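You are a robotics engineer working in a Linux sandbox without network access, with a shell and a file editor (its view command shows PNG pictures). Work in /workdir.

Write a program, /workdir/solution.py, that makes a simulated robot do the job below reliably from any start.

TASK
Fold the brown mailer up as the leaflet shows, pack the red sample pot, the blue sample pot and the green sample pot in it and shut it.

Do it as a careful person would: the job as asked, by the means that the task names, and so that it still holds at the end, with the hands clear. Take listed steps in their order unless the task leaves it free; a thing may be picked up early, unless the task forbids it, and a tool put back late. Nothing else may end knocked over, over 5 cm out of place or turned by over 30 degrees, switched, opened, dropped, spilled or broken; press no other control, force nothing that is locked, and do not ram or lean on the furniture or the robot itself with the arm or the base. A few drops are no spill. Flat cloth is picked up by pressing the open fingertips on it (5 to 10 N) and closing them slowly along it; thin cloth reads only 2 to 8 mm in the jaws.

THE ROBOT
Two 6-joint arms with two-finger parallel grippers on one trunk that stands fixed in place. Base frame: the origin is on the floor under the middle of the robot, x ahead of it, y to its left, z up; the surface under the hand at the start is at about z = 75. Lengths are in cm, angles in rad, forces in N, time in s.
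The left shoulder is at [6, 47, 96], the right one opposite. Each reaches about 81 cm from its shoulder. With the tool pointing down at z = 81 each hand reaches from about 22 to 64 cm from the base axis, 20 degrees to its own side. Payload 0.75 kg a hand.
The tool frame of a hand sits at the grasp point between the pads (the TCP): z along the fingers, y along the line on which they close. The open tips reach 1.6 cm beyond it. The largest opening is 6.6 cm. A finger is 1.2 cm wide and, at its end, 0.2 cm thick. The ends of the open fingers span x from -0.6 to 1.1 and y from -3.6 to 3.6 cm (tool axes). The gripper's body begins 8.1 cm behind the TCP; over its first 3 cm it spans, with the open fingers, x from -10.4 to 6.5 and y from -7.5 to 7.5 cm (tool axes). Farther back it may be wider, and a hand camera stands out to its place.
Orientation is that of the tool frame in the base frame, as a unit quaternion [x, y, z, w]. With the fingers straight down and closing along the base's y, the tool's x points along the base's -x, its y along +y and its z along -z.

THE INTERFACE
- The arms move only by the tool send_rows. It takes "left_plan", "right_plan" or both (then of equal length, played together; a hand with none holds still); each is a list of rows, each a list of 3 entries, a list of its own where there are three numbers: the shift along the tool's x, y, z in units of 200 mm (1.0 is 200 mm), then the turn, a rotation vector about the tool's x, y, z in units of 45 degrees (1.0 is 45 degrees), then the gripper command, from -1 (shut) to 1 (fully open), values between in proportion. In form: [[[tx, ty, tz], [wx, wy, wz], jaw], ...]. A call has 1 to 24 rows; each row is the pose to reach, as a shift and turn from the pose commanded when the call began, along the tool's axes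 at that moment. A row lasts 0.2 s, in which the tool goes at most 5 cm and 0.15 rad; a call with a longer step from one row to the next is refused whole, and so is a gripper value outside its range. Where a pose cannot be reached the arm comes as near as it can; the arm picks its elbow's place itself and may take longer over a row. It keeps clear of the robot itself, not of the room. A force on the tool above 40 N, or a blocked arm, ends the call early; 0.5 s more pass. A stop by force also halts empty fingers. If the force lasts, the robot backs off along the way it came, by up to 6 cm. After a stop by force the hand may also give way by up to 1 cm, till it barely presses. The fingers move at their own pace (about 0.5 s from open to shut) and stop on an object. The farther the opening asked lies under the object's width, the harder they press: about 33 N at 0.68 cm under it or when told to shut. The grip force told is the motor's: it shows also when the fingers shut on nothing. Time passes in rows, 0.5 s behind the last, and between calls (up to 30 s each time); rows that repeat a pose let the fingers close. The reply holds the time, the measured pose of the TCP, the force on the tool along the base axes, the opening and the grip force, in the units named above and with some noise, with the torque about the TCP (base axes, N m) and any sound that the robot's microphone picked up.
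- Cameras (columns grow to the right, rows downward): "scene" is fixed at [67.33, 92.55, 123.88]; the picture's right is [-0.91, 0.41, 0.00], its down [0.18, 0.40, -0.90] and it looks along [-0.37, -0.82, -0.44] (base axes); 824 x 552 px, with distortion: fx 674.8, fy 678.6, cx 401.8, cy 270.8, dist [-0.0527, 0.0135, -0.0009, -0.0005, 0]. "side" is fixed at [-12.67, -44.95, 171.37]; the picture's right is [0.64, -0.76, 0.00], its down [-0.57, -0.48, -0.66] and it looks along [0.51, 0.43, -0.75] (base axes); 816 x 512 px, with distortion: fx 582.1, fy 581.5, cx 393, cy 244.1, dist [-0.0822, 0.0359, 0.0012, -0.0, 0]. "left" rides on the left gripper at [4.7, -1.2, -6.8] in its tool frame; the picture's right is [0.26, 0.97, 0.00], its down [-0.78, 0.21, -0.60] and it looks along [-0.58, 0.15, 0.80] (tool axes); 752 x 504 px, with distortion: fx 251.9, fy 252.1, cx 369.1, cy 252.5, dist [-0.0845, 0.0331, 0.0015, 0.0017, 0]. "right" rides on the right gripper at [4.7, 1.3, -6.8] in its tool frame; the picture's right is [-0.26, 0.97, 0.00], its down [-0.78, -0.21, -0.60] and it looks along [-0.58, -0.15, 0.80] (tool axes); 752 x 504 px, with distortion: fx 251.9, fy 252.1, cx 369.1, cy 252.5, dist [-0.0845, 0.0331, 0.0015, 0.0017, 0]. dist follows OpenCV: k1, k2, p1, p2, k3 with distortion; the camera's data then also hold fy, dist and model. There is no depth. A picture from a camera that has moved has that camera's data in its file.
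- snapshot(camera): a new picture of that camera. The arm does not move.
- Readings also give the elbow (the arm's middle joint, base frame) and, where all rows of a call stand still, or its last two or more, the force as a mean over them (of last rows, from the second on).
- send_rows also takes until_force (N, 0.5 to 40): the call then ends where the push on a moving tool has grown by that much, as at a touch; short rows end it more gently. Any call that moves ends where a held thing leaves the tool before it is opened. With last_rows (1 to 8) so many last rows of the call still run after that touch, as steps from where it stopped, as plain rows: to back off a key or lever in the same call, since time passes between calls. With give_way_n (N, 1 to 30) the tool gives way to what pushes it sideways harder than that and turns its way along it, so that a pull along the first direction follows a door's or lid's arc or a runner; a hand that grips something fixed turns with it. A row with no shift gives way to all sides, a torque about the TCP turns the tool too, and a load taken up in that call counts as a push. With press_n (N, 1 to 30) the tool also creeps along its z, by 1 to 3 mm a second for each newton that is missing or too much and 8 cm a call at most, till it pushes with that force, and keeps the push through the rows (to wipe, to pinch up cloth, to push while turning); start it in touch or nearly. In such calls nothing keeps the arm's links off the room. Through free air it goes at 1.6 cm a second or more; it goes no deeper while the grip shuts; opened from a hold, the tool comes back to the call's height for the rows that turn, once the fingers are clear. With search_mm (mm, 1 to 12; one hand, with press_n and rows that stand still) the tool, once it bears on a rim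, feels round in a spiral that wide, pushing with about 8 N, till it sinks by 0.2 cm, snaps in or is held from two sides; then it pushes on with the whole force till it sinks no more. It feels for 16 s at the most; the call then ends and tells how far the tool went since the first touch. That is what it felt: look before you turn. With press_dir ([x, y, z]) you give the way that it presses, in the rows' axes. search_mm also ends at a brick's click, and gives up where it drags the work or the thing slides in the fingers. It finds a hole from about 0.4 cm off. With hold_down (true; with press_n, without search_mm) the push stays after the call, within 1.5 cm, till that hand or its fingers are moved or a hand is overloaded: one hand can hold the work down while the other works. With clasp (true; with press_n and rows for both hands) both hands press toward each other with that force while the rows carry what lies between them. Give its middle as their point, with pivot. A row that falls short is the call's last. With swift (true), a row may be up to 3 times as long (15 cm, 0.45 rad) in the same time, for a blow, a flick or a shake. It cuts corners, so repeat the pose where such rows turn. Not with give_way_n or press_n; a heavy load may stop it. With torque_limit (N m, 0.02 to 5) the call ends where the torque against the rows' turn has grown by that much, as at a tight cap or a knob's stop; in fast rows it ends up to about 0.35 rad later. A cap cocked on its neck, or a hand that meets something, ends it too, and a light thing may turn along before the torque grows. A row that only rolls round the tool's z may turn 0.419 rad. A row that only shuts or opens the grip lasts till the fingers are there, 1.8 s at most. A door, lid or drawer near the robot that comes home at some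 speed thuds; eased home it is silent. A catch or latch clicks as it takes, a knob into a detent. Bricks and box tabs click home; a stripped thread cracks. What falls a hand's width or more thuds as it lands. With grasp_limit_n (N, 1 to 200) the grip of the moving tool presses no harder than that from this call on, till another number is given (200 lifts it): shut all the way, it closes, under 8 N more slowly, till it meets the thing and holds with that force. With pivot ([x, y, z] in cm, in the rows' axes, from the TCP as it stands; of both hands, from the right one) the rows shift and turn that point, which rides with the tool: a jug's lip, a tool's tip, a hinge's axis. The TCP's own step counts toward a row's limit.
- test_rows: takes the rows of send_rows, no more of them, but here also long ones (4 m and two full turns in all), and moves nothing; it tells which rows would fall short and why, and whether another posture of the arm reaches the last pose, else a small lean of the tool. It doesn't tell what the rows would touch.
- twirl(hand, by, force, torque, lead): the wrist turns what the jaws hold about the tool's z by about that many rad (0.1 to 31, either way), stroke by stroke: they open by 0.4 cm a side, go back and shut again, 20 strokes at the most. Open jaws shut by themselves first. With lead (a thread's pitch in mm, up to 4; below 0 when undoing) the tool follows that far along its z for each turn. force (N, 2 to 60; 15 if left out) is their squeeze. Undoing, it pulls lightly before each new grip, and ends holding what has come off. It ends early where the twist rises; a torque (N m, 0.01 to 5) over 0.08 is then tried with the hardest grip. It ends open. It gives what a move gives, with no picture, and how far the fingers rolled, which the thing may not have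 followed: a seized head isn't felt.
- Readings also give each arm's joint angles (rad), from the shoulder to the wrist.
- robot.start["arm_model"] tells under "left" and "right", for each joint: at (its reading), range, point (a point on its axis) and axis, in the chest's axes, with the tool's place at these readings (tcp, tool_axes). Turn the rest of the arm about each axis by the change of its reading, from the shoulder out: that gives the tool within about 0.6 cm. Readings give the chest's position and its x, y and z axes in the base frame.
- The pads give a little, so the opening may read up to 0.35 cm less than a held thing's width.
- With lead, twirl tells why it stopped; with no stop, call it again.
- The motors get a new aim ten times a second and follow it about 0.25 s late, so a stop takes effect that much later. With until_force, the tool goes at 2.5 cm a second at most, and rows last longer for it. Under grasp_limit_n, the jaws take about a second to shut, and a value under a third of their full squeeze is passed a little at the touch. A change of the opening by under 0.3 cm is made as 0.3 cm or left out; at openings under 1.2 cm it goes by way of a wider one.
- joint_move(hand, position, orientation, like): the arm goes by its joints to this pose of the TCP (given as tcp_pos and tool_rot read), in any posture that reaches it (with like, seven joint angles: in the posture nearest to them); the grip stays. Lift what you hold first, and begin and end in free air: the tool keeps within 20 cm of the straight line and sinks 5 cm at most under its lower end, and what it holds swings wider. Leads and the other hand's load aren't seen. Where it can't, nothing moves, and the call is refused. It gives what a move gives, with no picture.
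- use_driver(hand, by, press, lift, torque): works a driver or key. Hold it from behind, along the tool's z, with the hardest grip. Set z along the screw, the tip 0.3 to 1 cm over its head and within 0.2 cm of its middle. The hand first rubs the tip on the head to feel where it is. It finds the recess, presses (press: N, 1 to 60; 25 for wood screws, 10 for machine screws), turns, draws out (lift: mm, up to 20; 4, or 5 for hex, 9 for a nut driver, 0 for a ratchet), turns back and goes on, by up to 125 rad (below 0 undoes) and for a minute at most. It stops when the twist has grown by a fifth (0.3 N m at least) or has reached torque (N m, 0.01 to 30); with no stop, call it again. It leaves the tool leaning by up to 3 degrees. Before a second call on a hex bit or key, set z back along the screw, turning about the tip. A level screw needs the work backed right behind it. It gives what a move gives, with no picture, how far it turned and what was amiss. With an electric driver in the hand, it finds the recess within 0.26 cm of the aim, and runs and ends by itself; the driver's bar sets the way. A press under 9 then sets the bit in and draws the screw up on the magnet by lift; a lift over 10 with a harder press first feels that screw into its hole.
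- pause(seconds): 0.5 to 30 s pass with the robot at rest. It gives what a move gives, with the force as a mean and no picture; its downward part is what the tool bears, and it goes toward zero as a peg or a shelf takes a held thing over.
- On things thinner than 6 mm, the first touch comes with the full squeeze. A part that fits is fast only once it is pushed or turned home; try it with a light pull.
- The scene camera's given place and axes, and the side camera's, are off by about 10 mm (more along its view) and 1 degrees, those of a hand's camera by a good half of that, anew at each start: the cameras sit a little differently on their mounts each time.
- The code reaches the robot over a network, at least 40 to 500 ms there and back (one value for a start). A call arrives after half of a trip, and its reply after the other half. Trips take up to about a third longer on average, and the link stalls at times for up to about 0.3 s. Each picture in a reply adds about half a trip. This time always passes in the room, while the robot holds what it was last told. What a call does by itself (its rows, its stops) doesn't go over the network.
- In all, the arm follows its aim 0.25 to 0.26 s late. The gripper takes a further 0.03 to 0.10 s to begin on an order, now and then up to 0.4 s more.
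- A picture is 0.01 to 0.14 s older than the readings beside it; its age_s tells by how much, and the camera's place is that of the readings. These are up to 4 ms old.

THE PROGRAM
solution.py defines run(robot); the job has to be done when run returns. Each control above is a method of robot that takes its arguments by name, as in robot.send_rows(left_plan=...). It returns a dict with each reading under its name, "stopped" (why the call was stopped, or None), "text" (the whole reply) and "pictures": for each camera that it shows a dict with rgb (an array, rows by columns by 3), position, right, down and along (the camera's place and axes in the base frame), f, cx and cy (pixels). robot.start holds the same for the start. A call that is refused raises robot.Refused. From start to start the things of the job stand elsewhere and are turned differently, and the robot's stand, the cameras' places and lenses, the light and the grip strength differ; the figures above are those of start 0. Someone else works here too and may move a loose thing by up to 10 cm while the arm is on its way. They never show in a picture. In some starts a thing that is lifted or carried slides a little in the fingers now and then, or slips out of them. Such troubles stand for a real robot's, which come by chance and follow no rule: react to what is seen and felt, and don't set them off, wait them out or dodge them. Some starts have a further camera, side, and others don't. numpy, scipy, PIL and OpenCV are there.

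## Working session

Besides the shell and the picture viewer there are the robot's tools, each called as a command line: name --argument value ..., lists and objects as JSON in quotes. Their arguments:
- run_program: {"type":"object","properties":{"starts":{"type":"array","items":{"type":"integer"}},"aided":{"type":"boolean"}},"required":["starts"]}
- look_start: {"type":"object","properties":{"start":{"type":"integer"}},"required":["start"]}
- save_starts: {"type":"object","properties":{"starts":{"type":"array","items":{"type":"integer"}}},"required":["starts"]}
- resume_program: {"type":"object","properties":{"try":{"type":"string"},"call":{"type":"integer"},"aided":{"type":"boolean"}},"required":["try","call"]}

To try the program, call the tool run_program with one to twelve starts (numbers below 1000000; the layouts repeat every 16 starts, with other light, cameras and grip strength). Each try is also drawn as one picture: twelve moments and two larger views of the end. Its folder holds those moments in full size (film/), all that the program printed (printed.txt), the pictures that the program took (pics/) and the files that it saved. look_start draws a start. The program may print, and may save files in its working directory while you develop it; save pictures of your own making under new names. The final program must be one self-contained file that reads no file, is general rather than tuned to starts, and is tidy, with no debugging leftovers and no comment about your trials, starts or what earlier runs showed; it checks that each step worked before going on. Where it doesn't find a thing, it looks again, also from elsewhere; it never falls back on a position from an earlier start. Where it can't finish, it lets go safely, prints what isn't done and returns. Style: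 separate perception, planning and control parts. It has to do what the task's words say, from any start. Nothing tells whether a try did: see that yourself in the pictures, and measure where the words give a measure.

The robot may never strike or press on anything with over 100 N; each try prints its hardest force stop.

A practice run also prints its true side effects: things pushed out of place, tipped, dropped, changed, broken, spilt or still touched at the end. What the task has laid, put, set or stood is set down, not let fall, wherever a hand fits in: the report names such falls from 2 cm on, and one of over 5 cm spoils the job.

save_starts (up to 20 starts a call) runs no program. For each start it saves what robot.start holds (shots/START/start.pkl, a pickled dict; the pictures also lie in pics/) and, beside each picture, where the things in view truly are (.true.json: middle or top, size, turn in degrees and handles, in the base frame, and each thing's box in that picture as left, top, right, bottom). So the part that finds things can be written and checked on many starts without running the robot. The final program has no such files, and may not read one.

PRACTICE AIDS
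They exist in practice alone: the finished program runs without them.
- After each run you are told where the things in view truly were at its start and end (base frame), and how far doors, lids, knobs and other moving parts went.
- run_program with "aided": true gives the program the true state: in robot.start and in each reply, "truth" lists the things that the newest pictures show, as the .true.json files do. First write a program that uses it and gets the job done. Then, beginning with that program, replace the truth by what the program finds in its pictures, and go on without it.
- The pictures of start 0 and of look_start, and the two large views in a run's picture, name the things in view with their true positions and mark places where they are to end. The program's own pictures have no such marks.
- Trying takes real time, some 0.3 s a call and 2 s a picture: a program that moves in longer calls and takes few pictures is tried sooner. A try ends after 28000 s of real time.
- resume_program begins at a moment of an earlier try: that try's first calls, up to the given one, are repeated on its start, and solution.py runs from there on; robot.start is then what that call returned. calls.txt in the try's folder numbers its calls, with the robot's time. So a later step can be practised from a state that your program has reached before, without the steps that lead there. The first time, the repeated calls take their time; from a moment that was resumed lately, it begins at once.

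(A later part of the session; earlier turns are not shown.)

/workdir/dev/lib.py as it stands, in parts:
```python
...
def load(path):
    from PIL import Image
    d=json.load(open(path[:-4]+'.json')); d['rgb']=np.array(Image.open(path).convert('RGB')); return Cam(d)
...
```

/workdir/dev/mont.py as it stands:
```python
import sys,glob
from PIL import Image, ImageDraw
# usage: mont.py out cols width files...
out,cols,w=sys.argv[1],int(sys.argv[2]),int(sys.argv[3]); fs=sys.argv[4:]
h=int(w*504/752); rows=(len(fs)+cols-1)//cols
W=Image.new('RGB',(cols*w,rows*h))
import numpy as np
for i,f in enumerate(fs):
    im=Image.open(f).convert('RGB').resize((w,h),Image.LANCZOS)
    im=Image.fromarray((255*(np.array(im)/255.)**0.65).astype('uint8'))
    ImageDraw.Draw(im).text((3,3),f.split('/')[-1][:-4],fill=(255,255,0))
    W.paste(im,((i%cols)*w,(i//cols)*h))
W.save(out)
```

```bash
cd /workdir && cat dev/box.py dev/vis.py
```

```text
from ctl import *
def mirror(P): return [(u,-v) for u,v in P][::-1]
def rect(u0,u1,v0,v1): return [(u0,v0),(u1,v0),(u1,v1),(u0,v1)]
EAR=[(6.3,9.0),(11.9,9.0),(11.9,11.5),(10.3,14.3),(6.3,14.3)]
WING=[(12.6,8.25),(22.9,8.25),(21.2,13.5),(17.6,13.55),(16.0,12.65),(14.6,11.6),(13.4,10.1)]
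# name: parent, hinge point, outward direction, outline
PAN={'base':(None,(0,0),(1,0),rect(-5.9,5.9,-9.3,9.3)),
 'front':('base',(-5.9,0),(-1,0),rect(-12.2,-5.9,-9,9)),
 'back':('base',(5.9,0),(1,0),rect(5.9,12.2,-9,9)),
 'lid':('back',(12.2,0),(1,0),rect(12.2,23.65,-8.25,8.25)),
 'tuck':('lid',(23.65,0),(1,0),[(23.65,-7.7),(27.6,-7.7),(28.7,-7.2),(29.2,-6.2),(29.2,6.2),(28.7,7.2),(27.6,7.7),(23.65,7.7)])}
for s,n in((1,'L'),(-1,'R')):
    f=(lambda P:P) if s>0 else mirror
    PAN[n+'bear']=('back',(0,9*s),(0,s),f(EAR)); PAN[n+'fear']=('front',(0,9*s),(0,s),f([(-u,v) for u,v in EAR][::-1]))
    PAN[n+'wing']=('lid',(0,8.25*s),(0,s),f(WING))
    PAN[n+'out']=('base',(0,9.3*s),(0,s),f(rect(-6.05,6.05,9.3,15.6))); PAN[n+'top']=(n+'out',(0,15.6*s),(0,s),f(rect(-5.45,5.45,15.6,16.3)))
    PAN[n+'in']=(n+'top',(0,16.3*s),(0,s),f(rect(-5.45,5.45,16.3,22.4)))
TRUE={'front':'front wall','back':'back wall','lid':'lid','tuck':'tuck flap'}
for n,w in(('L','left'),('R','right')):
    TRUE.update({n+'bear':w+' back ear',n+'fear':w+' front ear',n+'wing':w+' lid wing',n+'out':w+' outer wall',n+'top':w+' wall top',n+'in':w+' inner wall'})
def frames(A,M=np.eye(4)):
    """pose of each panel: flat (u,v,w) -> world; w=0 is the card's middle"""
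    F={'base':M@pose(np.eye(3),[0,0,0.15])}
    for k,(p,h,d,_) in PAN.items():
        if p is None: continue
        R=rotv(np.radians(A.get(k,0))*np.array([d[1],-d[0],0.])); c=np.array([*h,0.]); F[k]=F[p]@pose(R,c-R@c)
    return F
def pdist(poly,Q):
    P=np.array(poly,float); E=np.roll(P,-1,0)-P; D=Q[:,None,:2]-P[None]
    t=np.clip((D*E).sum(2)/(E*E).sum(1),0,1); d=np.linalg.norm(D-t[...,None]*E,axis=2).min(1)
    cr=E[None,:,0]*D[...,1]-E[None,:,1]*D[...,0]; d[(cr>=0).all(1)|(cr<=0).all(1)]=0
    return np.hypot(d,Q[:,2])
def gaps(F,S,skip=()):
    return {k:(pdist(PAN[k][3],app(inv(F[k]),S[:,:3]))-S[:,3]-0.15).min() for k in F if k not in skip}
def truth_angles(b): return {k:b.truth[v]['now'] for k,v in TRUE.items() if v in b.truth}
def ear_pose(M,end,side,th,e,gam,a=2.5,d0=1.5,cam=-1):
    th,e,gam=np.radians([th,e,gam]); r=np.array([end*np.cos(th),0,np.sin(th)]); n=np.array([-end*np.sin(th),0,np.cos(th)]); v=np.array([0,side,0.])
    d=np.cos(e)*v+np.sin(e)*n; z=-(np.cos(gam)*d+np.sin(gam)*r); x=cam*(np.cos(gam)*r-np.sin(gam)*d)
    return M@tip_pose(np.c_[x,np.cross(z,x),z],np.array([5.9*end,9*side,0.15])+a*r+d0*d)
ST=_ST=pickle.load(open('/workdir/shots/0/start.pkl','rb'))
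def check(h,M,items,q=None,skip=(),show=True):
    """items: (tag, pose, width, angles)"""
    H=Hand(_ST,h); H.q=H.q if q is None else q; worst=99
    for tag,T,w,A in items:
        try: q1=H.arm.ik(T,H.q)[0]
        except Unreachable: print(tag,'unreachable'); continue
        dq=np.abs(q1-H.q).max(); H.q=q1; S=spheres(H,T,w); big=S[S[:,3]>1]
        g=gaps(frames(A,M),S,skip); near={k:round(v,1) for k,v in g.items() if v<1.0}
        print(tag,'q',q1,'dq %.2f'%dq,'table %.1f plat %.1f'%((big[:,2]-big[:,3]-75).min(),(np.hypot(np.maximum(S[:,0]-18,0),np.maximum(S[:,2]-83.3,0))-S[:,3]).min()),{k:float(v) for k,v in near.items()})
def flip(q): return np.array([q[0],q[1],q[2],q[3]-np.pi*np.sign(q[3]),-q[4],q[5]-np.pi*np.sign(q[5])])
def jump(b,h,T,q):
    H=b.H[h]; q=H.arm.ik(T,q)[0]
    r=b.robot.joint_move(hand=h,position=T[:3,3].tolist(),orientation=Rot.from_matrix(T[:3,:3]).as_quat().tolist(),like=[float(x) for x in np.insert(q,2,0)])
    b.last=r; b.n+=1; b.cmd[h]=T; H.aim=T; H.dir=np.sign(q-H.q); H.q=H.u=q; H.push=np.zeros(3)
    print('  jump',q,np.array(r[h+'_joint angles'])[Arm.J],r['stopped'],r['time_s'])
def J(w): return w/3.3-1
def sh(T,d): return pose(T[:3,:3],T[:3,3]+d)
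def rep(b,tag,*cams,keep=False):
    for c in cams or ['scene']: b.snap(c)
    t=b.truth['brown mailer']; a={k:v for k,v in truth_angles(b).items() if abs(v)>1.4}
    print(f'[{b.n}] {tag}: mailer',t['centre'],t['yaw']+90,t['tilt'],' '.join(f'{k}={v:.0f}' for k,v in a.items()))
    if not keep: b.M=mframe(b)
def cs(a): return np.cos(np.radians(a)),np.sin(np.radians(a))
def flift(b,h,uv,az,L,amax,t=10,t1=None,far=True,like=None,look=(),inn=2.0,radial=1.0):
    """friction-lift the edge at uv (mailer frame) pushing toward azimuth az; L: distance to the hinge"""
    R=ori(b,az,t,-90); low_finger(b,h,R); V=-b.M[:3,:3]@np.array([*cs(az),0]); p=P(b,*uv,0)+V*0.8
    if far: b.travel(h,b.at(h,R,p+Z*4),jaw=1,like=like)
    b.to(h,b.at(h,R,p+Z*1.0),jaw=1); b.touch(h,75,0.5); b.say('touch',h)
    b.by(h,-V*inn,step=0.2); b.say('in',h); C=b.apt(h)-V*L; e0=b.apt(h)-b.pt(h)
    C0=b.pt(h)-V*L
    def T(a):
        c,s=cs(a); k=np.clip((a-30)/30,0,1); tt=t if t1 is None else t+(t1-t)*np.clip((a-60)/(amax-60),0,1)
        return b.at(h,ori(b,az,tt,-90),C*(1-k)+C0*k+(V*c+Z*s)*(L-0.5*np.clip((a-60)/30,0,1)))
    for a0 in range(0,amax,35):
        a1=min(a0+35,amax); c,s=cs(a1)
        b.to(h,[T(a) for a in np.linspace(a0,a1,8)[1:]],step=0.4,push=-(V*c+Z*s)*radial+(Z*c-V*s)*1.5); b.say(f'lift {a1}',h)
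        if look: rep(b,'lift',*look,keep=True)
    return T
def follow(b,h,items,hold=1,**kw):
    """items: (pose,width,push) one per row"""
    H=b.H[h]; L=[H.step(T,np.asarray(f,float)) for T,w,f in items]; W=[J(w) for T,w,f in items]; L+=[L[-1]]*hold; W+=[W[-1]]*hold
    for i in range(0,len(L),24):
        r=b.rows({h:L[i:i+24]},{h:W[i:i+24]},**kw)
        if r['stopped'] or 'out of reach' in r['text']: b.resync(h); break
def press(b,h,N):
    for i in range(3):
        H=b.H[h]; f=b.felt(h); print('  press',h,'felt',f,'read',b.force(h),'pt',b.pt(h),'push',H.push)
        if abs(f[2]+N)<2.5: break
        m=b.meas(h); T=b.at(h,b.aim(h)[:3,:3],b.pt(h)); b.to(h,T,push=[0,0,-N],hold=2)
def at(R,point,p): return pose(R,np.asarray(p,float)-R@np.asarray(point,float))
def crease(a,L): return 0.022*L*np.radians(min(a,0.4*a+7.2))
def Mp(x,y,h): return pose(rz(h),[x,y,75.])
def pinch_item(M,H,a,n,R,e,r,Lc,g=None):
    """hinge point H, flat direction a, fold side n (mailer frame); R tool orientation (mailer frame) with y along +-n"""
    c,s=cs(e); g=np.interp(e,[100,120],[1.0,0.3]) if g is None else g
    off=r*s+np.interp(e,[70,110],[-0.35,0.2]); w=max(1.4,off+g); f=crease(max(e,0),Lc)/r*100
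    p=H+a*r*c+n*(off-w/2)
    return M@tip_pose(R,p),w,M[:3,:3]@(-a*f*s+n*f*max(c,0))
def ear_item(M,end,side,e,t=60,z=2.6,yaw=0):
    return pinch_item(M,np.array([5.9*end,9*side,z]),np.array([0,side,0.]),np.array([-end,0,0.]),tilt(-90*side+yaw,t),e,4.0,6)
def wall_grip(M,side,v=3.5,t=25,z=2.8,roll=180):
    return M@tip_pose(tilt(-90*side,t,roll),[-5.9,v*side,z])
def strip_pt(side,a1,ph,r,u=0.):
    d=lambda a: np.array([0,side*cs(a)[0],cs(a)[1]]); n=lambda a: d(a+90)
    return np.array([u,9.3*side,0.15])+6.3*d(a1)+0.7*d((a1+ph)/2)+r*d(ph)-0.15*n(ph),n(ph)
def raise_item(M,side,a1,ph,u=-2.5,t=56):
    p,n=strip_pt(side,a1,ph,4.6,u); p=p-n*np.interp(ph,[0,60],[1.8,0.3]); p[2]=max(p[2],0.9)
    return M@tip_pose(tilt(-90*side,t),p),0.0,M[:3,:3]@n*crease(a1,12)/0.105
def roll_item(M,side,a1,ph,r=4.0,lean=30,u=0.3,down=0):
    p,n=strip_pt(side,a1,ph,r,u); p=p-n*np.interp(ph,[80,120,180],[0.8,0.2,0]); s=9.3-p[1]*side
    w=max(1.4 if ph<200 else 0,s+np.interp(ph,[180,215],[0.9,0.25])); p[1]+=side*w/2
    f=n*np.interp(ph,[80,130,180,200],[0,1.8,3,3.5]) if ph<=200 else -Z*3.5
    return M@tip_pose(tilt(0,lean),p),w,M[:3,:3]@f-Z*down
def sang(n,a1,ph): return {n+'out':a1,n+'top':(ph-a1)/2,n+'in':(ph-a1)/2}
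def pair(h,T,w,h2,T2,w2):
    A=spheres(Hand(_ST,h),T,w); B=spheres(Hand(_ST,h2),T2,w2)
    return (np.linalg.norm(A[:,None,:3]-B[None,:,:3],axis=2)-A[:,None,3]-B[None,:,3]).min()
def hook_item(M,side,e,e1=60,gam=45,w=5.0,z=1.8):
    """outer pad behind the back ear's tip; tool lies in the plane that the ear has at e1"""
    T=ear_pose(M,1,side,90,e1,gam,a=z,d0=0); R=T[:3,:3]
    d=lambda e: M[:3,:3]@np.array([-cs(e)[1],side*cs(e)[0],0]); n=d(e1+90)
    tip=app(M,[5.9,9*side,z])+d(e)*5.3-d(e1)*np.interp(e,[0,e1],[1.5,2.5])-n*0.15
    return tip_pose(R,tip+n*w/2),w
def check2(h,M,items,other,q=None,skip=()):
    check(h,M,items,q,skip); print('  other',[round(float(pair(h,T,w,*other)),1) for _,T,w,_ in items])
def hook_item(M,side,e,z=2.0,roll=0,az0=35):
    """closed fingers round the back ear's tip, pushing it in"""
    az=-side*np.interp(e,[0,60,140],[az0,az0,5]); t=np.interp(e,[0,60,100],[42,35,25])
    d=lambda e: np.array([-cs(e)[1],side*cs(e)[0],0]); r=np.interp(e,[0,60],[4.5,4.0]); off=np.interp(e,[0,50,90,140],[1.5,0.9,0.7,0.9])
    p=np.array([5.9,9*side,z])+d(e)*r-d(e+90)*off
    return M@tip_pose(tilt(az,t,roll),p),0.0,M[:3,:3]@d(e+90)*crease(max(e,0),6)/0.045
def rolled(M,a):
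    """box tipped about its left edge, right side up"""
    R=rx(-a); c=np.array([0,9.3,0.]); return M@pose(R,c-R@c)
from box import *
class View:
    """an undistorted picture with its brown-ness"""
    def __init__(s,c):
        s.T=c.T.copy(); s.K=c.K; s.rgb=cv2.undistort(np.ascontiguousarray(c.rgb),c.K,c.dist); s.h,s.w=s.rgb.shape[:2]
        s.valid=cv2.erode(cv2.undistort(np.full((s.h,s.w),255,np.uint8),c.K,c.dist),np.ones((3,3),np.uint8),borderValue=0)>250
        f=cv2.GaussianBlur(s.rgb.astype(np.float32),(0,0),0.8); L=f.mean(2); ch=f/(L[...,None]+1)
        m=(L>np.percentile(L,40))&(L<245)&(np.abs(ch[...,0]-ch[...,2])<0.25)&s.valid
        f=f/np.median(ch[m],0); s.f=f; R,G,B=f.transpose(2,0,1); s.L=f.mean(2); s.white=np.median(s.L[m])
        s.amber=R-B; s.sat=(R-B)/(R+B+12); hue=(R-G)/np.maximum(R-B,1)
        s.card=(s.sat>0.085)&(hue>0.2)&(hue<0.8)&s.valid
    def proj(s,P,T=None):
        Q=app(inv(s.T if T is None else T),P); return Q[...,:2]/np.maximum(Q[...,2:],1e-3)*[s.K[0,0],s.K[1,1]]+s.K[:2,2]
    def plane(s,px,z,T=None):
        T=s.T if T is None else T; px=np.asarray(px,float); d=np.concatenate([(px-s.K[:2,2])/[s.K[0,0],s.K[1,1]],np.ones(px.shape[:-1]+(1,))],-1)@T[:3,:3].T
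        return T[:3,3]+d*((z-T[2,3])/d[...,2:])
def sample(im,p): return cv2.remap(im.astype(np.float32),p[...,0].astype(np.float32),p[...,1].astype(np.float32),cv2.INTER_LINEAR,borderMode=cv2.BORDER_REPLICATE)
def rim(poly,step=0.5):
    P=np.array(poly,float); out=[]
    for a,b in zip(P,np.roll(P,-1,0)):
        L=np.linalg.norm(b-a); n=max(1,int(round(L/step)))
        out+=[[*(a+(b-a)*(i+0.5)/n),z,*((b-a)/L),0] for i in range(n) for z in(-0.15,0.15)]
    return np.array(out)
RIM={}
def clip(Q,near=0.8):
    out=[]
    for a,b in zip(Q,np.roll(Q,-1,0)):
        if a[2]>near: out.append(a)
        if (a[2]>near)!=(b[2]>near): out.append(a+(b-a)*(near-a[2])/(b[2]-a[2]))
    return np.array(out)
def cover(v,F,T):
    m=np.zeros((v.h,v.w),np.uint8); Ti=inv(T)
    for k in F:
        P=np.array(PAN[k][3],float)
        for z in (-0.15,0,0.15):
            Q=clip(app(Ti@F[k],np.c_[P,np.full(len(P),z)]))
            if len(Q)>2: cv2.fillPoly(m,[np.round(v.proj(Q,np.eye(4))*8).astype(np.int32)],1,8,3)
    return cv2.morphologyEx(m,cv2.MORPH_CLOSE,np.ones((3,3),np.uint8))
def outline(v,F,T):
    """points of the model's silhouette: panel, world point, pixel, outward normal"""
    m=cover(v,F,T); names=[]; W=[]; D=[]
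    for k in F:
        if k not in RIM: RIM[k]=rim(PAN[k][3])
        W.append(app(F[k],RIM[k][:,:3])); D.append(RIM[k][:,3:]@F[k][:3,:3].T); names+=[k]*len(RIM[k])
    W=np.vstack(W); D=np.vstack(D); p=v.proj(W,T); t=v.proj(W+0.05*D,T)-p; size=np.linalg.norm(t,axis=1); n=t[:,::-1]*[1,-1]/(size[:,None]+1e-9)
    a=sample(m,(p+2.5*n)[None])[0]; b=sample(m,(p-2.5*n)[None])[0]; n[a>b]*=-1
    twin=p.reshape(-1,2,2)[:,::-1].reshape(-1,2); depth=app(inv(T),W)[:,2]
    ok=(np.abs(a-b)>0.9)&(((p-twin)*n).sum(1)>=0)&(depth>2)&(p>3).all(1)&(p<[v.w-4,v.h-4]).all(1)&(size*depth/v.K[0,0]>0.012)
    return np.array(names)[ok],W[ok],p[ok],n[ok],m
def edges(v,p,n,reach,m):
    """offset along n to the nearest brown-to-grey step"""
    k=np.arange(-reach-3,reach+4.); G=p[:,None]+k[:,None]*n[:,None]
    A=sample(v.amber,G); C=sample(v.card,G); S=sample(v.sat,G); L=sample(v.L,G); V=sample(v.valid,G)
    i=np.arange(3,len(k)-3); step=(A[:,i-1]-A[:,i+1])/(np.maximum(A[:,i-3],4))
    good=(C[:,i-3]>0.5)&(S[:,i+3]<0.5*S[:,i-3])&(V[:,i+3]>0.99)&(L[:,i+3]>0.33*v.white)&(step>0.2)
    j=np.argmax(np.where(good,np.minimum(step,0.6)-0.25*np.abs(k[i])/reach,-9),1); r=np.arange(len(p)); ok=good[r,j]
    w=A[r[:,None],j[:,None]+np.arange(7)]; d=np.maximum(w[:,:-1]-w[:,1:],0)**2
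    return k[j]+0.5+(d*np.arange(6)).sum(1)/(d.sum(1)+1e-9),ok
def pixel_rate(v,T,W,n):
    """d(pixel along n)/d(world point)"""
    Q=app(inv(T),W); a=n*[v.K[0,0],v.K[1,1]]/Q[:,2:]
    return np.c_[a,-(a*Q[:,:2]).sum(1)/Q[:,2]]@T[:3,:3].T
def fit_cam(v,M,A,T=None,sig=(1.5,6),reaches=(30,30,20,12,8,5,3,3)):
    T0=v.T; T=T0 if T is None else T; F=frames(A,M)
    for reach in reaches:
        _,W,p,n,m=outline(v,F,T); e,ok=edges(v,p,n,reach,m); W,n,e=W[ok],n[ok],e[ok]
        g=pixel_rate(v,T,W,n); Jm=-np.c_[g,np.cross(W-T[:3,3],g)]; x=np.zeros(6)
        x0=np.r_[T[:3,3]-T0[:3,3],logr(T[:3,:3]@T0[:3,:3].T)]; P=np.diag(1/np.repeat([sig[0],np.radians(sig[1])],3)**2)
        for it in range(6):
            r=e-Jm@x; sc=max(0.6,reach/(3+2*it)); w=1/(1+(r/sc)**2)/sc**2/6
            H=Jm.T@(w[:,None]*Jm)+P; x=np.linalg.solve(H,Jm.T@(w*e)-P@x0)
        T=pose(rotv(x[3:])@T[:3,:3],T[:3,3]+x[:3])
    return T,dict(n=len(e),tot=len(ok),inl=int((np.abs(r)<1.2).sum()),med=float(np.median(np.abs(r))),H=H)
def draw(v,M,A,T):
    im=v.rgb.copy(); _,W,p,n,m=outline(v,frames(A,M),T); e,ok=edges(v,p,n,3,m)
    for q,o in zip(p,ok): cv2.circle(im,tuple((q*8).astype(int)),8,(0,255,0) if o else (255,0,0),-1,cv2.LINE_AA,3)
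    return im
def true_M(path):
    t=[t for t in json.load(open(path))['things'] if t['name']=='brown mailer'][0]; return Mp(*t['centre'][:2],t['yaw']+90)
def montage(ims,cols,width,path='/workdir/tmp/m.png'):
    ims=[cv2.resize(i,(width,int(width*ims[0].shape[0]/ims[0].shape[1])),interpolation=cv2.INTER_AREA) for i in ims]
    while len(ims)%cols: ims.append(ims[0]*0)
    cv2.imwrite(path,np.vstack([np.hstack(ims[i:i+cols]) for i in range(0,len(ims),cols)])[...,::-1])
FING=np.array([0.5,-0.5,0.21,0.411,-0.339,0.088])
def finger_rim(w,S=None,length=3.0):
    """points and tangents of the fingers' outline in the tool frame, and a point inside for each"""
    S=FING if S is None else S; P=[]; D=[]; C=[]
    for sg in (1,-1):
        a=np.array([S[0],sg*(w/2+0.15),TIP]); b=np.array([S[1],sg*w/2,TIP]); da=np.array([S[2],sg*S[3],-1]); db=np.array([S[4],sg*S[5],-1]); a0=a-[0,sg*0.15,0]
        for p,d,ts in ((a,da,np.linspace(0.2,length,12)),(b,db,np.linspace(0.2,length,12)),(b,a0-b,np.linspace(0.15,0.85,8))):
            P+=[p+d*t for t in ts]; D+=[d]*len(ts); C+=[(a+b+da+db)/2]*len(ts)
    return np.array(P),np.array(D),np.array(C)
def finger_px(v,X,w,S=None):
    P,D,C=finger_rim(w,S); p=v.proj(P,X); t=v.proj(P+0.05*D,X)-p; n=t[:,::-1]*[1,-1]/np.linalg.norm(t,axis=1)[:,None]
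    return P,p,n*np.sign(((p-v.proj(C,X))*n).sum(1))[:,None]
def dark_edges(v,p,n,reach):
    k=np.arange(-reach-3,reach+4.); A=sample(v.f[...,0],p[:,None]+k[:,None]*n[:,None]); i=np.arange(3,len(k)-3); r=np.arange(len(p))
    step=(A[:,i+1]-A[:,i-1])/(A[:,i+1]+A[:,i-1]+10); j=np.argmax(step,1); d=np.maximum(np.diff(A[r[:,None],j[:,None]+np.arange(7)]),0)**2
    return k[j]+0.5+(d*np.arange(6)).sum(1)/(d.sum(1)+1e-9),step[r,j]>0.1
def mount(v,X0,w,S=None):
    """camera pose in the tool frame, from where the fingertips show"""
    P,p,n=finger_px(v,X0,w,S); g=np.arange(-1.8,1.81,0.2); G=np.stack(np.meshgrid(g,g,g),-1).reshape(-1,3)
    q=v.proj(P[None]-G[:,None],X0); L=np.log(cv2.GaussianBlur(v.f[...,0],(0,0),1.5)+10)
    sc=np.clip(sample(L,q+4*n)-sample(L,q-4*n),-0.5,0.5).mean(1)-0.01*(G**2).sum(1); X=sh(X0,G[np.argmax(sc)])
    for reach in (8,5,3,3):
        P,p,n=finger_px(v,X,w,S); e,ok=dark_edges(v,p,n,reach); P,n,e,p=P[ok],n[ok],e[ok],p[ok]
        g=pixel_rate(v,X,P,n); Jm=-np.c_[g,np.cross(P-X[:3,3],g)]; x=np.zeros(6)
        x0=np.r_[X[:3,3]-X0[:3,3],logr(X[:3,:3]@X0[:3,:3].T)]; Pr=np.diag(1/np.repeat([0.6,np.radians(0.5)],3)**2)
        for it in range(5):
            r=e-Jm@x; s=max(0.6,reach/(2+2*it)); wt=1/(1+(r/s)**2)/s**2/6; x=np.linalg.solve(Jm.T@(wt[:,None]*Jm)+Pr,Jm.T@(wt*e)-Pr@x0)
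        X=pose(rotv(x[3:])@X[:3,:3],X[:3,3]+x[:3])
    return X,dict(ok=ok,q=p+e[:,None]*n,n=n,r=r)
```

```bash
cd /workdir && cat tmp/t5.py tmp/t6.py; echo ------; cat solution.py; echo -----; cat runs/026_start3/solution.py; echo ----; cat runs/027_start3/solution.py; echo ---; cat runs/025_start3/solution.py; echo; echo ---;  cat runs/023_start3/solution.py; echo ---; cat runs/022_start3/solution.py; cat dev/show.sh
```

```text
import sys; sys.path.insert(0,'/workdir/dev')
from vis import *
out={}
for run in ('028_start12','028_start11'):
    M,st,D=pickle.load(open(f'/workdir/runs/{run}/cal.pkl','rb')); X={}; rows=[]
    for h in HANDS:
        v=View(Cam(st['pictures'][h])); Tt=pose(Rot.from_quat(st[h+'_tool_rot']).as_matrix(),st[h+'_tcp_pos']); X0=inv(Tt)@v.T; X[h]=mount(v,sh(X0,[-0.44,0,0]),6.6)[0]
    for h,pic,r,cmd in D:
        v=View(Cam(pic)); Tt=pose(Rot.from_quat(r[h+'_tool_rot']).as_matrix(),r[h+'_tcp_pos']); v.T=Tt@X[h]
        T,i=fit_cam(v,M,{},reaches=(40,40,30,20,12,8,5,3,3,3),sig=(3,10)); E=T@inv(X[h]); q=np.array(r[h+'_joint angles'])[Arm.J]
        dp=app(E,[0,0,TIP])-app(Tt,[0.44,0,TIP]); dr=np.degrees(logr(E[:3,:3]@Tt[:3,:3].T))
        rows.append((h,q,Tt,E,i,T))
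        if run[-1]=='2': print(h[0],q,'dp',dp,'tool',Tt[:3,:3].T@dp,'dr',dr.round(1),(Tt[:3,:3].T@dr).round(1),i['inl'],i['tot'])
    out[run]=(M,X,rows)
pickle.dump(out,open('/workdir/tmp/cal.pkl','wb'))
import sys; sys.path.insert(0,'/workdir/dev')
from vis import *
from scipy.optimize import least_squares
C=pickle.load(open('/workdir/tmp/cal.pkl','rb'))
def grav(arm,q):
    T,P,A=arm.fk(q,True); pts=[((P[1]+P[2])/2,0.8,1),((P[2]+P[3])/2,0.9,3),(app(T,[-0.5,0,-11.5]),0.95,5)]
    return np.array([sum(np.cross(p-P[j],[0,0,-9.81*m])@A[j]/100 for p,m,k in pts if j<=k) for j in range(6)])
for run,(M,X,rows) in C.items():
  for h in HANDS:
    arm=Arm(ST,h); R=[r for r in rows if r[0]==h]; Q=[arm.ik(r[2],r[1])[0] for r in R]; G=[grav(arm,q) for q in Q]
    for mode in ('off','off+sag','off+sag+tool'):
        def res(z,raw=False):
            out=[]
            for r,q,g in zip(R,Q,G):
                T=arm.fk(q+z[:6]+(z[6:12]*g if 'sag' in mode else 0))@pose(np.eye(3),[0.44,0,0])
                if 'tool' in mode: T=T@pose(rotv(z[15:18]),z[12:15])
                B=M@pose(rz(z[18]),[0,0,0])@inv(M); E=B@r[3]; pc=inv(r[3])@M@np.array([4,0,0,1.])
                out.append(np.r_[(app(E,pc[:3])-app(T,pc[:3]))/0.1,np.degrees(logr(E[:3,:3]@T[:3,:3].T))/0.4] if not raw else np.r_[app(E,[0,0,TIP])-app(T,[0,0,TIP]),np.degrees(logr(E[:3,:3]@T[:3,:3].T))])
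            return np.array(out) if raw else np.r_[np.ravel(out),z[:6]/0.05,z[6:12]/0.03,z[12:15]/0.2,z[15:18]/0.01,z[18]/0.3]
        s=least_squares(res,np.zeros(19),loss='soft_l1'); z=s.x; e=res(z,True)
        print(run,h,mode,'rms',np.sqrt((e**2).mean(0)),'off',np.degrees(z[:6]).round(1),'sag',(z[6:12]*1e3).round(1),'tool',z[12:15],np.degrees(z[15:18]).round(1),'yaw %.2f'%z[18])
------
import sys; sys.path.insert(0,'/workdir/dev')
from box import *
def run(robot):
    quiet(); b=Bot2(robot); M=mframe(b); rng=np.random.default_rng(1); D=[]; home={h:b.aim(h) for h in HANDS}
    def shot(h):
        r=b.robot.snapshot(camera=h); D.append((h,r['pictures'][h],{k:v for k,v in b.last.items() if k not in('pictures','truth','text')},b.cmd[h].copy()))
    b.travel('right',tip_pose(tilt(0,0),[32,-28,95]))
    for h,N in (('left',26),('right',14)):
        H=b.H[h]; n=0
        while n<N:
            az=rng.uniform(-140,50) if h=='left' else rng.uniform(0,120); R=tilt(az,rng.uniform(0,65),rng.uniform(-180,180))
            d=R@np.array([-0.25,0,0.97]); c=app(M,[rng.uniform(0,8),rng.uniform(-4,4),0])-d*rng.uniform(26,34); T=pose(R,c-R@[4.7,0,-6.8])
            Q=H.arm.solve(T)
            if not Q: continue
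            q=Q[rng.integers(len(Q))]; H0=H.q; H.q=q; S=spheres(H,T,6.6); H.q=H0
            if (S[:,2]-S[:,3]).min()<85 or (S[:,0]-S[:,3])[S[:,2]<100].min()<20 or S[:,0].max()>56 or abs(q[4])<0.25: continue
            try: jump(b,h,T,q)
            except robot.Refused as e: print('refused',e); continue
            b.pause(0.5); shot(h); n+=1
        if h=='left': jump(b,h,tip_pose(tilt(0,0),[32,52,100]),np.array([0,0,2,0,1,0]))
    pickle.dump((M,robot.start,D),open('cal.pkl','wb'))
-----
import sys; sys.path.insert(0,'/workdir/dev')
from box import *
def run(robot):
    quiet(); b=resumed(robot,'/workdir/runs/025_start3/state.pkl'); b.M=mframe(b); h='left'
    R=ori(b,-90,10,-90); low_finger(b,h,R); jump(b,h,b.at(h,R,P(b,-8.3,15.1,7)),np.array([0,1,1,0,1,0]))
    T=flift(b,h,(-8.3,14.3),-90,5.3,90,far=False); b.pause(6)
    b.to(h,[T(a) for a in (75,60,50)],push=[0,0,0]); b.by(h,b.M[:3,1]*2); b.by(h,Z*6); rep(b,'free',h,'scene')
    b.H[h].point=np.array([0,0,TIP]); M=b.M; e0=max(48,truth_angles(b)['Lfear']); d=M[:3,:3]@np.array([0,*cs(e0)])
    b.pause(); b.save('ear.pkl')
    G=lambda th,e,k=0: sh(ear_pose(M,-1,1,th,e,30,a=2.5,d0=1.8),d*k)
    jump(b,h,G(0,e0,4.5),np.array([0.1,0.4,2.6,-0.94,-0.74,-2]))
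    b.to(h,G(0,e0,4.2),jaw=J(3)); b.trim(h); b.to(h,G(0,e0,4)); b.say('pre',h)
    b.to(h,G(0,e0),step=0.8); b.say('in',h)
    b.to(h,G(0,e0),jaw=-1,hold=4); b.say('shut',h); rep(b,'shut',h,keep=True)
    path=[(15,54),(30,50),(45,43),(60,32),(75,18),(90,0),(105,-15),(120,-25),(135,-32),(150,-36),(165,-38)]
    b.to(h,[G(*p) for p in path],step=1,turn=0.08); b.say('over',h); b.pause(25); rep(b,'over',h,'scene','side',keep=True)
    b.to(h,[G(*p) for p in path[9:4:-1]]+[G(90,20),G(90,35)],step=1); b.pause(3); b.to(h,G(90,20)); b.to(h,G(90,20),jaw=J(4),hold=3)
    b.to(h,b.aim(h)@pose(np.eye(3),[0,0,-6])); b.by(h,Z*8); rep(b,'free',h,'scene','side')
    b.pause(); b.save()
----
import sys; sys.path.insert(0,'/workdir/dev')
from box import *
def ear(b,h,M,end,side,t,e0=-35,top=138,like=None,cams=()):
    b.H[h].point=np.array([0,0,TIP]); T,w,f=ear_item(M,end,side,e0,t); out=M[:3,:3]@np.array([0,side*4,3.])
    if like is None: b.to(h,sh(T,out),jaw=J(w))
    else: jump(b,h,sh(T,out),like); b.to(h,sh(T,out*0.9),jaw=J(w))
    b.trim(h); b.to(h,T); b.say('pre',h)
    for a0,a1 in ((e0,45),(45,100),(100,top)):
        follow(b,h,[ear_item(M,end,side,e,t) for e in np.linspace(a0,a1,12)[1:]],hold=2); b.say(f'ear {a1}')
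    b.pause(8); rep(b,'held',h,*cams,keep=True)
    T,w,f=ear_item(M,end,side,top,t); T2=ear_item(M,end,side,95,t,)[0]
    follow(b,h,[ear_item(M,end,side,e,t,)[:2]+(np.zeros(3),) for e in np.linspace(top,100,5)[1:]])
    b.to(h,sh(b.aim(h),M[:3,:3]@np.array([0,side*6,3.])))
def run(robot):
    quiet(); b=resumed(robot,'/workdir/runs/026_start3/state.pkl'); b.M=mframe(b); h='left'; M=b.M
    ear(b,h,M,-1,1,58,e0=-25,like=np.array([-0.17,0.68,2.04,1.06,1.22,-2.71]),cams=('scene',))
    b.by(h,Z*8); rep(b,'free',h,'scene'); M=b.M
    T=wall_grip(M,1); jump(b,h,sh(T,Z*9),np.array([0.3,0.3,2.2,1.0,0.7,0.7])); b.to(h,sh(T,Z*6),jaw=J(3.5)); b.trim(h); b.to(h,T,step=1); b.say('in',h)
    rep(b,'in',h,keep=True); b.to(h,T,jaw=-1,hold=4); b.say('shut',h)
    b.to('right',b.aim('right'),push=[0,0,0]); b.by('right',[-2,-8,10]); rep(b,'free','right','scene')
    b.pause(); b.save()
---
import sys; sys.path.insert(0,'/workdir/dev')
from box import *
def run(robot):
    quiet(); b=resumed(robot,'/workdir/runs/023_start3/state.pkl'); b.M=mframe(b); h='left'; M=b.M
    G=lambda th,e,k=0: ear_pose(M,1,1,th,e,30,a=2.5,d0=1.8+k)
    path=[(90,0),(105,-15),(120,-25),(135,-30),(150,-32),(165,-32)]
    b.to(h,[G(*p) for p in path],step=1); b.say('over',h); b.pause(30); rep(b,'held',h,'scene',keep=True)
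    b.to(h,[G(*p) for p in path[::-1]],step=1); b.to(h,G(90,0),jaw=J(5),hold=4); rep(b,'open',h,'scene',keep=True); print(b.truth['left back ear'],b.truth['left lid wing'],b.truth['right lid wing'])
    b.to(h,G(90,0),jaw=-1,hold=4)
    b.to(h,[G(90,e) for e in range(0,141,10)],step=1); b.say('ear',h); b.pause(30); rep(b,'ear',h,'scene',keep=True)
    b.to(h,[G(90,e) for e in range(130,85,-10)],step=1); b.to(h,G(90,90),jaw=J(5),hold=3); b.to(h,G(90,90,5)); b.by(h,Z*12); rep(b,'free',h,'scene')
    b.pause(); b.save()

---
import sys; sys.path.insert(0,'/workdir/dev')
from box import *
def run(robot):
    quiet(); b=resumed(robot,'/workdir/runs/022_start3/ear.pkl'); b.M=mframe(b); h='left'
    M=b.M; e0=52; d=M[:3,:3]@np.array([0,*cs(e0)])
    G=lambda th,e,k=0: sh(ear_pose(M,1,1,th,e,30,a=2.5,d0=1.8),d*k)
    jump(b,h,G(0,e0,4.5),np.array([0,1,1,-2.5,-1.6,2.8]))
    b.to(h,G(0,e0,4.2),jaw=J(3)); b.trim(h); b.to(h,G(0,e0,4)); b.say('pre',h)
    b.to(h,G(0,e0),step=0.8); b.say('in',h)
    b.to(h,G(0,e0),jaw=-1,hold=4); b.say('shut',h); rep(b,'shut',h,keep=True)
    b.pause(); b.save('grip.pkl')
    path=[(0,e0),(15,54),(30,50),(45,43),(60,32),(75,18),(90,0),(105,-15),(120,-28),(135,-36),(150,-40),(165,-42),(172,-42)]
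    b.to(h,[G(*p) for p in path[1:7]],step=1); b.say('90',h); rep(b,'swing','scene','side',keep=True)
    for i in (7,9,11,12):
        j=i+2 if i<11 else i+1
        b.to(h,[G(*p) for p in path[i:j]],step=1); b.say(str(path[j-1]),h); rep(b,'swing',h,'side',keep=True)
    b.to(h,[G(*p) for p in path[11:5:-1]],step=1); b.say('back',h); rep(b,'back',h,'scene',keep=True)
    b.pause(); b.save()
    b.to(h,G(90,0),jaw=J(4),hold=4); rep(b,'open',h,'scene','side',keep=True)
---
import sys; sys.path.insert(0,'/workdir/dev')
from box import *
def run(robot):
    quiet(); b=resumed(robot,'/workdir/runs/017_start3/held.pkl'); b.M=mframe(b); h='left'
    T=flift(b,h,(8.5,14.3),-90,5.3,105,look=(h,))
    b.to(h,[T(a) for a in (90,75,60,50)],push=[0,0,0]); b.by(h,b.M[:3,1]*2); b.by(h,Z*6); rep(b,'free',h,'scene')
    b.H[h].point=np.array([0,0,TIP]); M=b.M; e0=truth_angles(b)['Lbear']
    b.pause(); b.save('ear.pkl')
    G=lambda th,e,k=0: ear_pose(M,1,1,th,e,30,a=2.5,d0=1.8)@pose(np.eye(3),[0,0,-k])
    jump(b,h,G(0,e0,6),np.array([0,1,1,-2.5,-1.6,2.8]))
    b.to(h,G(0,e0,5),jaw=J(3)); b.trim(h); b.to(h,G(0,e0,4.5)); b.say('pre',h); rep(b,'pre',h,keep=True)
    b.to(h,G(0,e0),step=0.8); b.say('in',h); rep(b,'in',h,keep=True)
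    b.to(h,G(0,e0),jaw=-1,hold=4); b.say('shut',h); rep(b,'shut',h,keep=True)
    b.pause(); b.save('grip.pkl')
    path=[(0,e0),(15,54),(30,50),(45,43),(60,32),(75,18),(90,0),(105,-15),(120,-28),(135,-36),(150,-40),(163,-42)]
    for i in range(1,12,2):
        b.to(h,[G(*p) for p in path[i:i+2]],step=1); b.say(str(path[min(i+1,11)]),h); rep(b,'swing',h,'scene',keep=True)
    b.to(h,[G(*p) for p in path[10:5:-1]],step=1); b.say('back',h); rep(b,'back',h,'scene',keep=True)
    b.pause(); b.save()
#!/bin/bash
# show.sh [n pictures] [cols] [width]
cd /workdir; R=$(ls -dt runs/* | sort | tail -1); echo $R; cat $R/log.txt; grep -A12 Traceback $R/printed.txt; python3 dev/mont.py tmp/m.png ${2:-3} ${3:-520} $(ls $R/pics/*.png | grep -v 000_ | tail -${1:-6}) 2>/dev/null
```

View /workdir/start0/pics/000_scene.png

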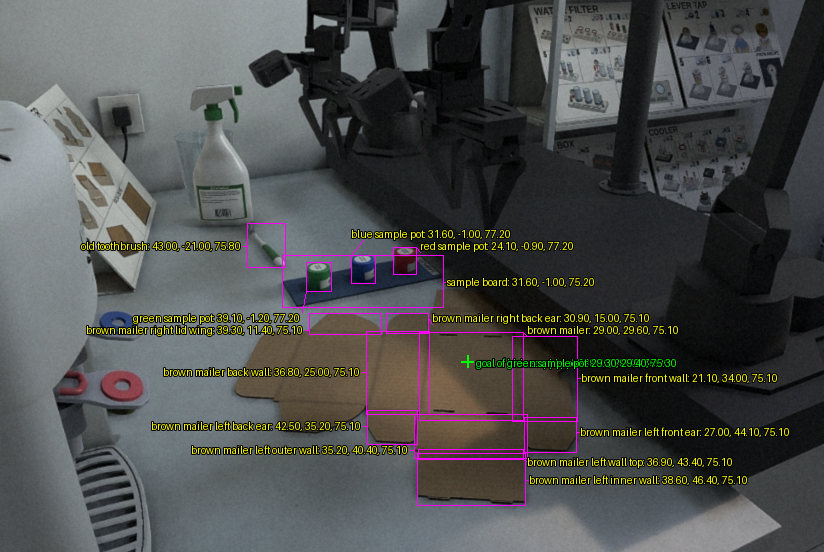

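View /workdir/tmp/leaf.png

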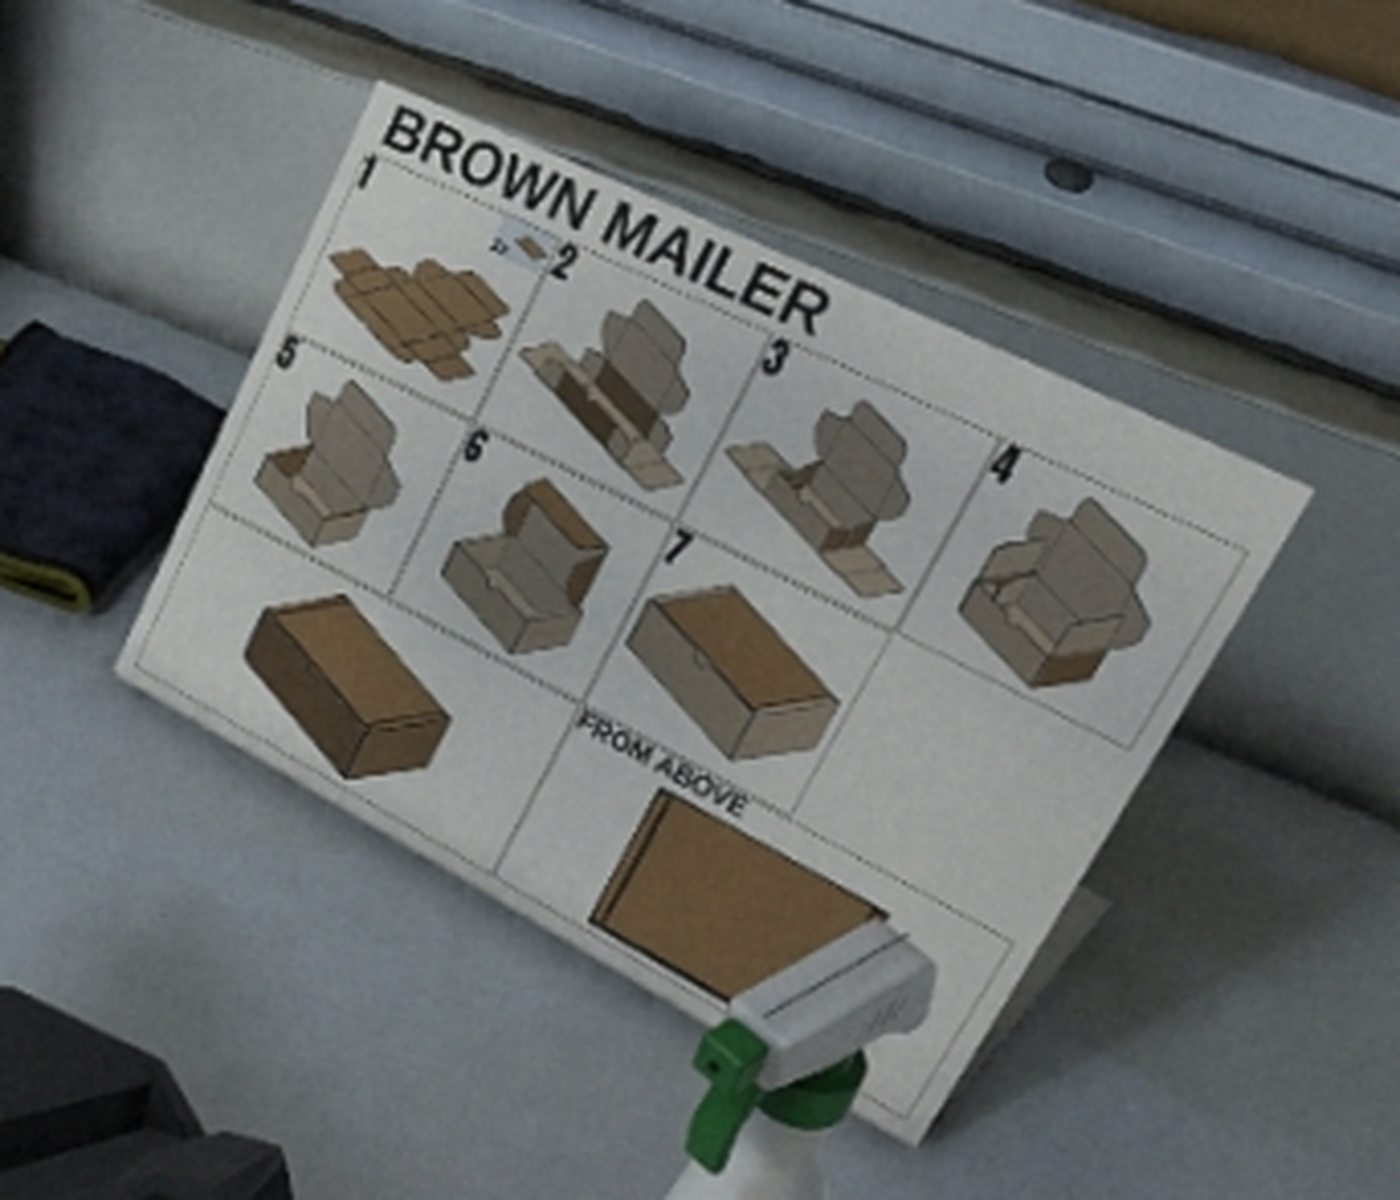

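```bash
cd /workdir && python3 dev/mont.py tmp/m.png 3 560 $(for i in 0 1 4 5 9 13; do echo shots/$i/pics/000_right.png; done) && ls shots/0/pics && python3 - <<'E'
import json,glob
for i in range(16):
    T={}
    for f in glob.glob(f'/workdir/shots/{i}/pics/*.true.json'):
        for t in json.load(open(f))['things']:
            if not t['name'].startswith('brown mailer '): T[t['name']]=t
    s=f'{i}: '
    for k,t in T.items():
        c=t.get('centre') or t.get('top') or t.get('middle')
        if c: s+=f"{k.replace(' sample pot','').replace('brown ','')[:9]}({c[0]:.0f},{c[1]:.0f}" + (f",{t['yaw']:.0f}" if k in('brown mailer','sample board') else '')+") "
    print(s)
E
```

```text
000_left.json
000_left.png
000_left.true.json
000_right.json
000_right.png
000_right.true.json
000_scene.json
000_scene.png
000_scene.true.json
000_side.json
000_side.png
000_side.true.json
0: mailer(29,30,-120) red(24,-1) blue(32,-1) green(39,-1) sample bo(32,-1,-91) old tooth(43,-21) 
1: mailer(33,17,-108) red(37,-26) blue(35,-18) green(33,-11) sample bo(35,-18,13) 
2: mailer(34,27,-91) red(35,-16) blue(36,-9) green(36,-1) sample bo(36,-9,-5) 
3: mailer(42,22,-90) red(27,-13) blue(35,-12) green(42,-11) sample bo(35,-12,-84) old tooth(48,-31) 
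4: mailer(30,18,-25) red(45,-11) blue(50,-6) green(55,-0) sample bo(50,-6,-45) blue cold(50,49) 
5: mailer(31,20,-92) red(28,-14) blue(36,-14) green(43,-14) 
6: mailer(42,24,-87) red(30,-6) blue(37,-6) green(45,-7) sample bo(37,-6,-96) old tooth(48,-26) 
7: mailer(40,14,-54) red(39,-17) blue(34,-23) green(30,-29) sample bo(34,-23,146) 
8: mailer(42,24,-51) red(28,0) blue(36,-1) green(43,-1) sample bo(36,-1,-95) 
9: mailer(33,17,-61) red(28,-11) blue(36,-12) green(43,-12) sample bo(36,-12,-93) 
10: mailer(27,32,-101) red(34,-3) blue(33,-10) green(32,-18) sample bo(33,-10,175) 
11: mailer(36,10,-80) red(37,-19) blue(44,-18) green(52,-17) sample bo(44,-18,-85) old tooth(48,-36) spray bot(48,-51) 
12: mailer(38,12,-83) red(27,-23) blue(35,-22) green(42,-22) sample bo(35,-22,-87) 
13: mailer(28,9,-58) red(28,-35) blue(26,-28) green(24,-21) spray bot(43,-56) sample bo(26,-28,16) old tooth(43,-41) spray bot(46,-57) 
14: mailer(30,17,-85) red(40,-12) blue(47,-13) green(55,-14) 
15: mailer(39,15,-47) red(27,-15) blue(35,-16) green(42,-18) sample bo(35,-16,-99) 
```

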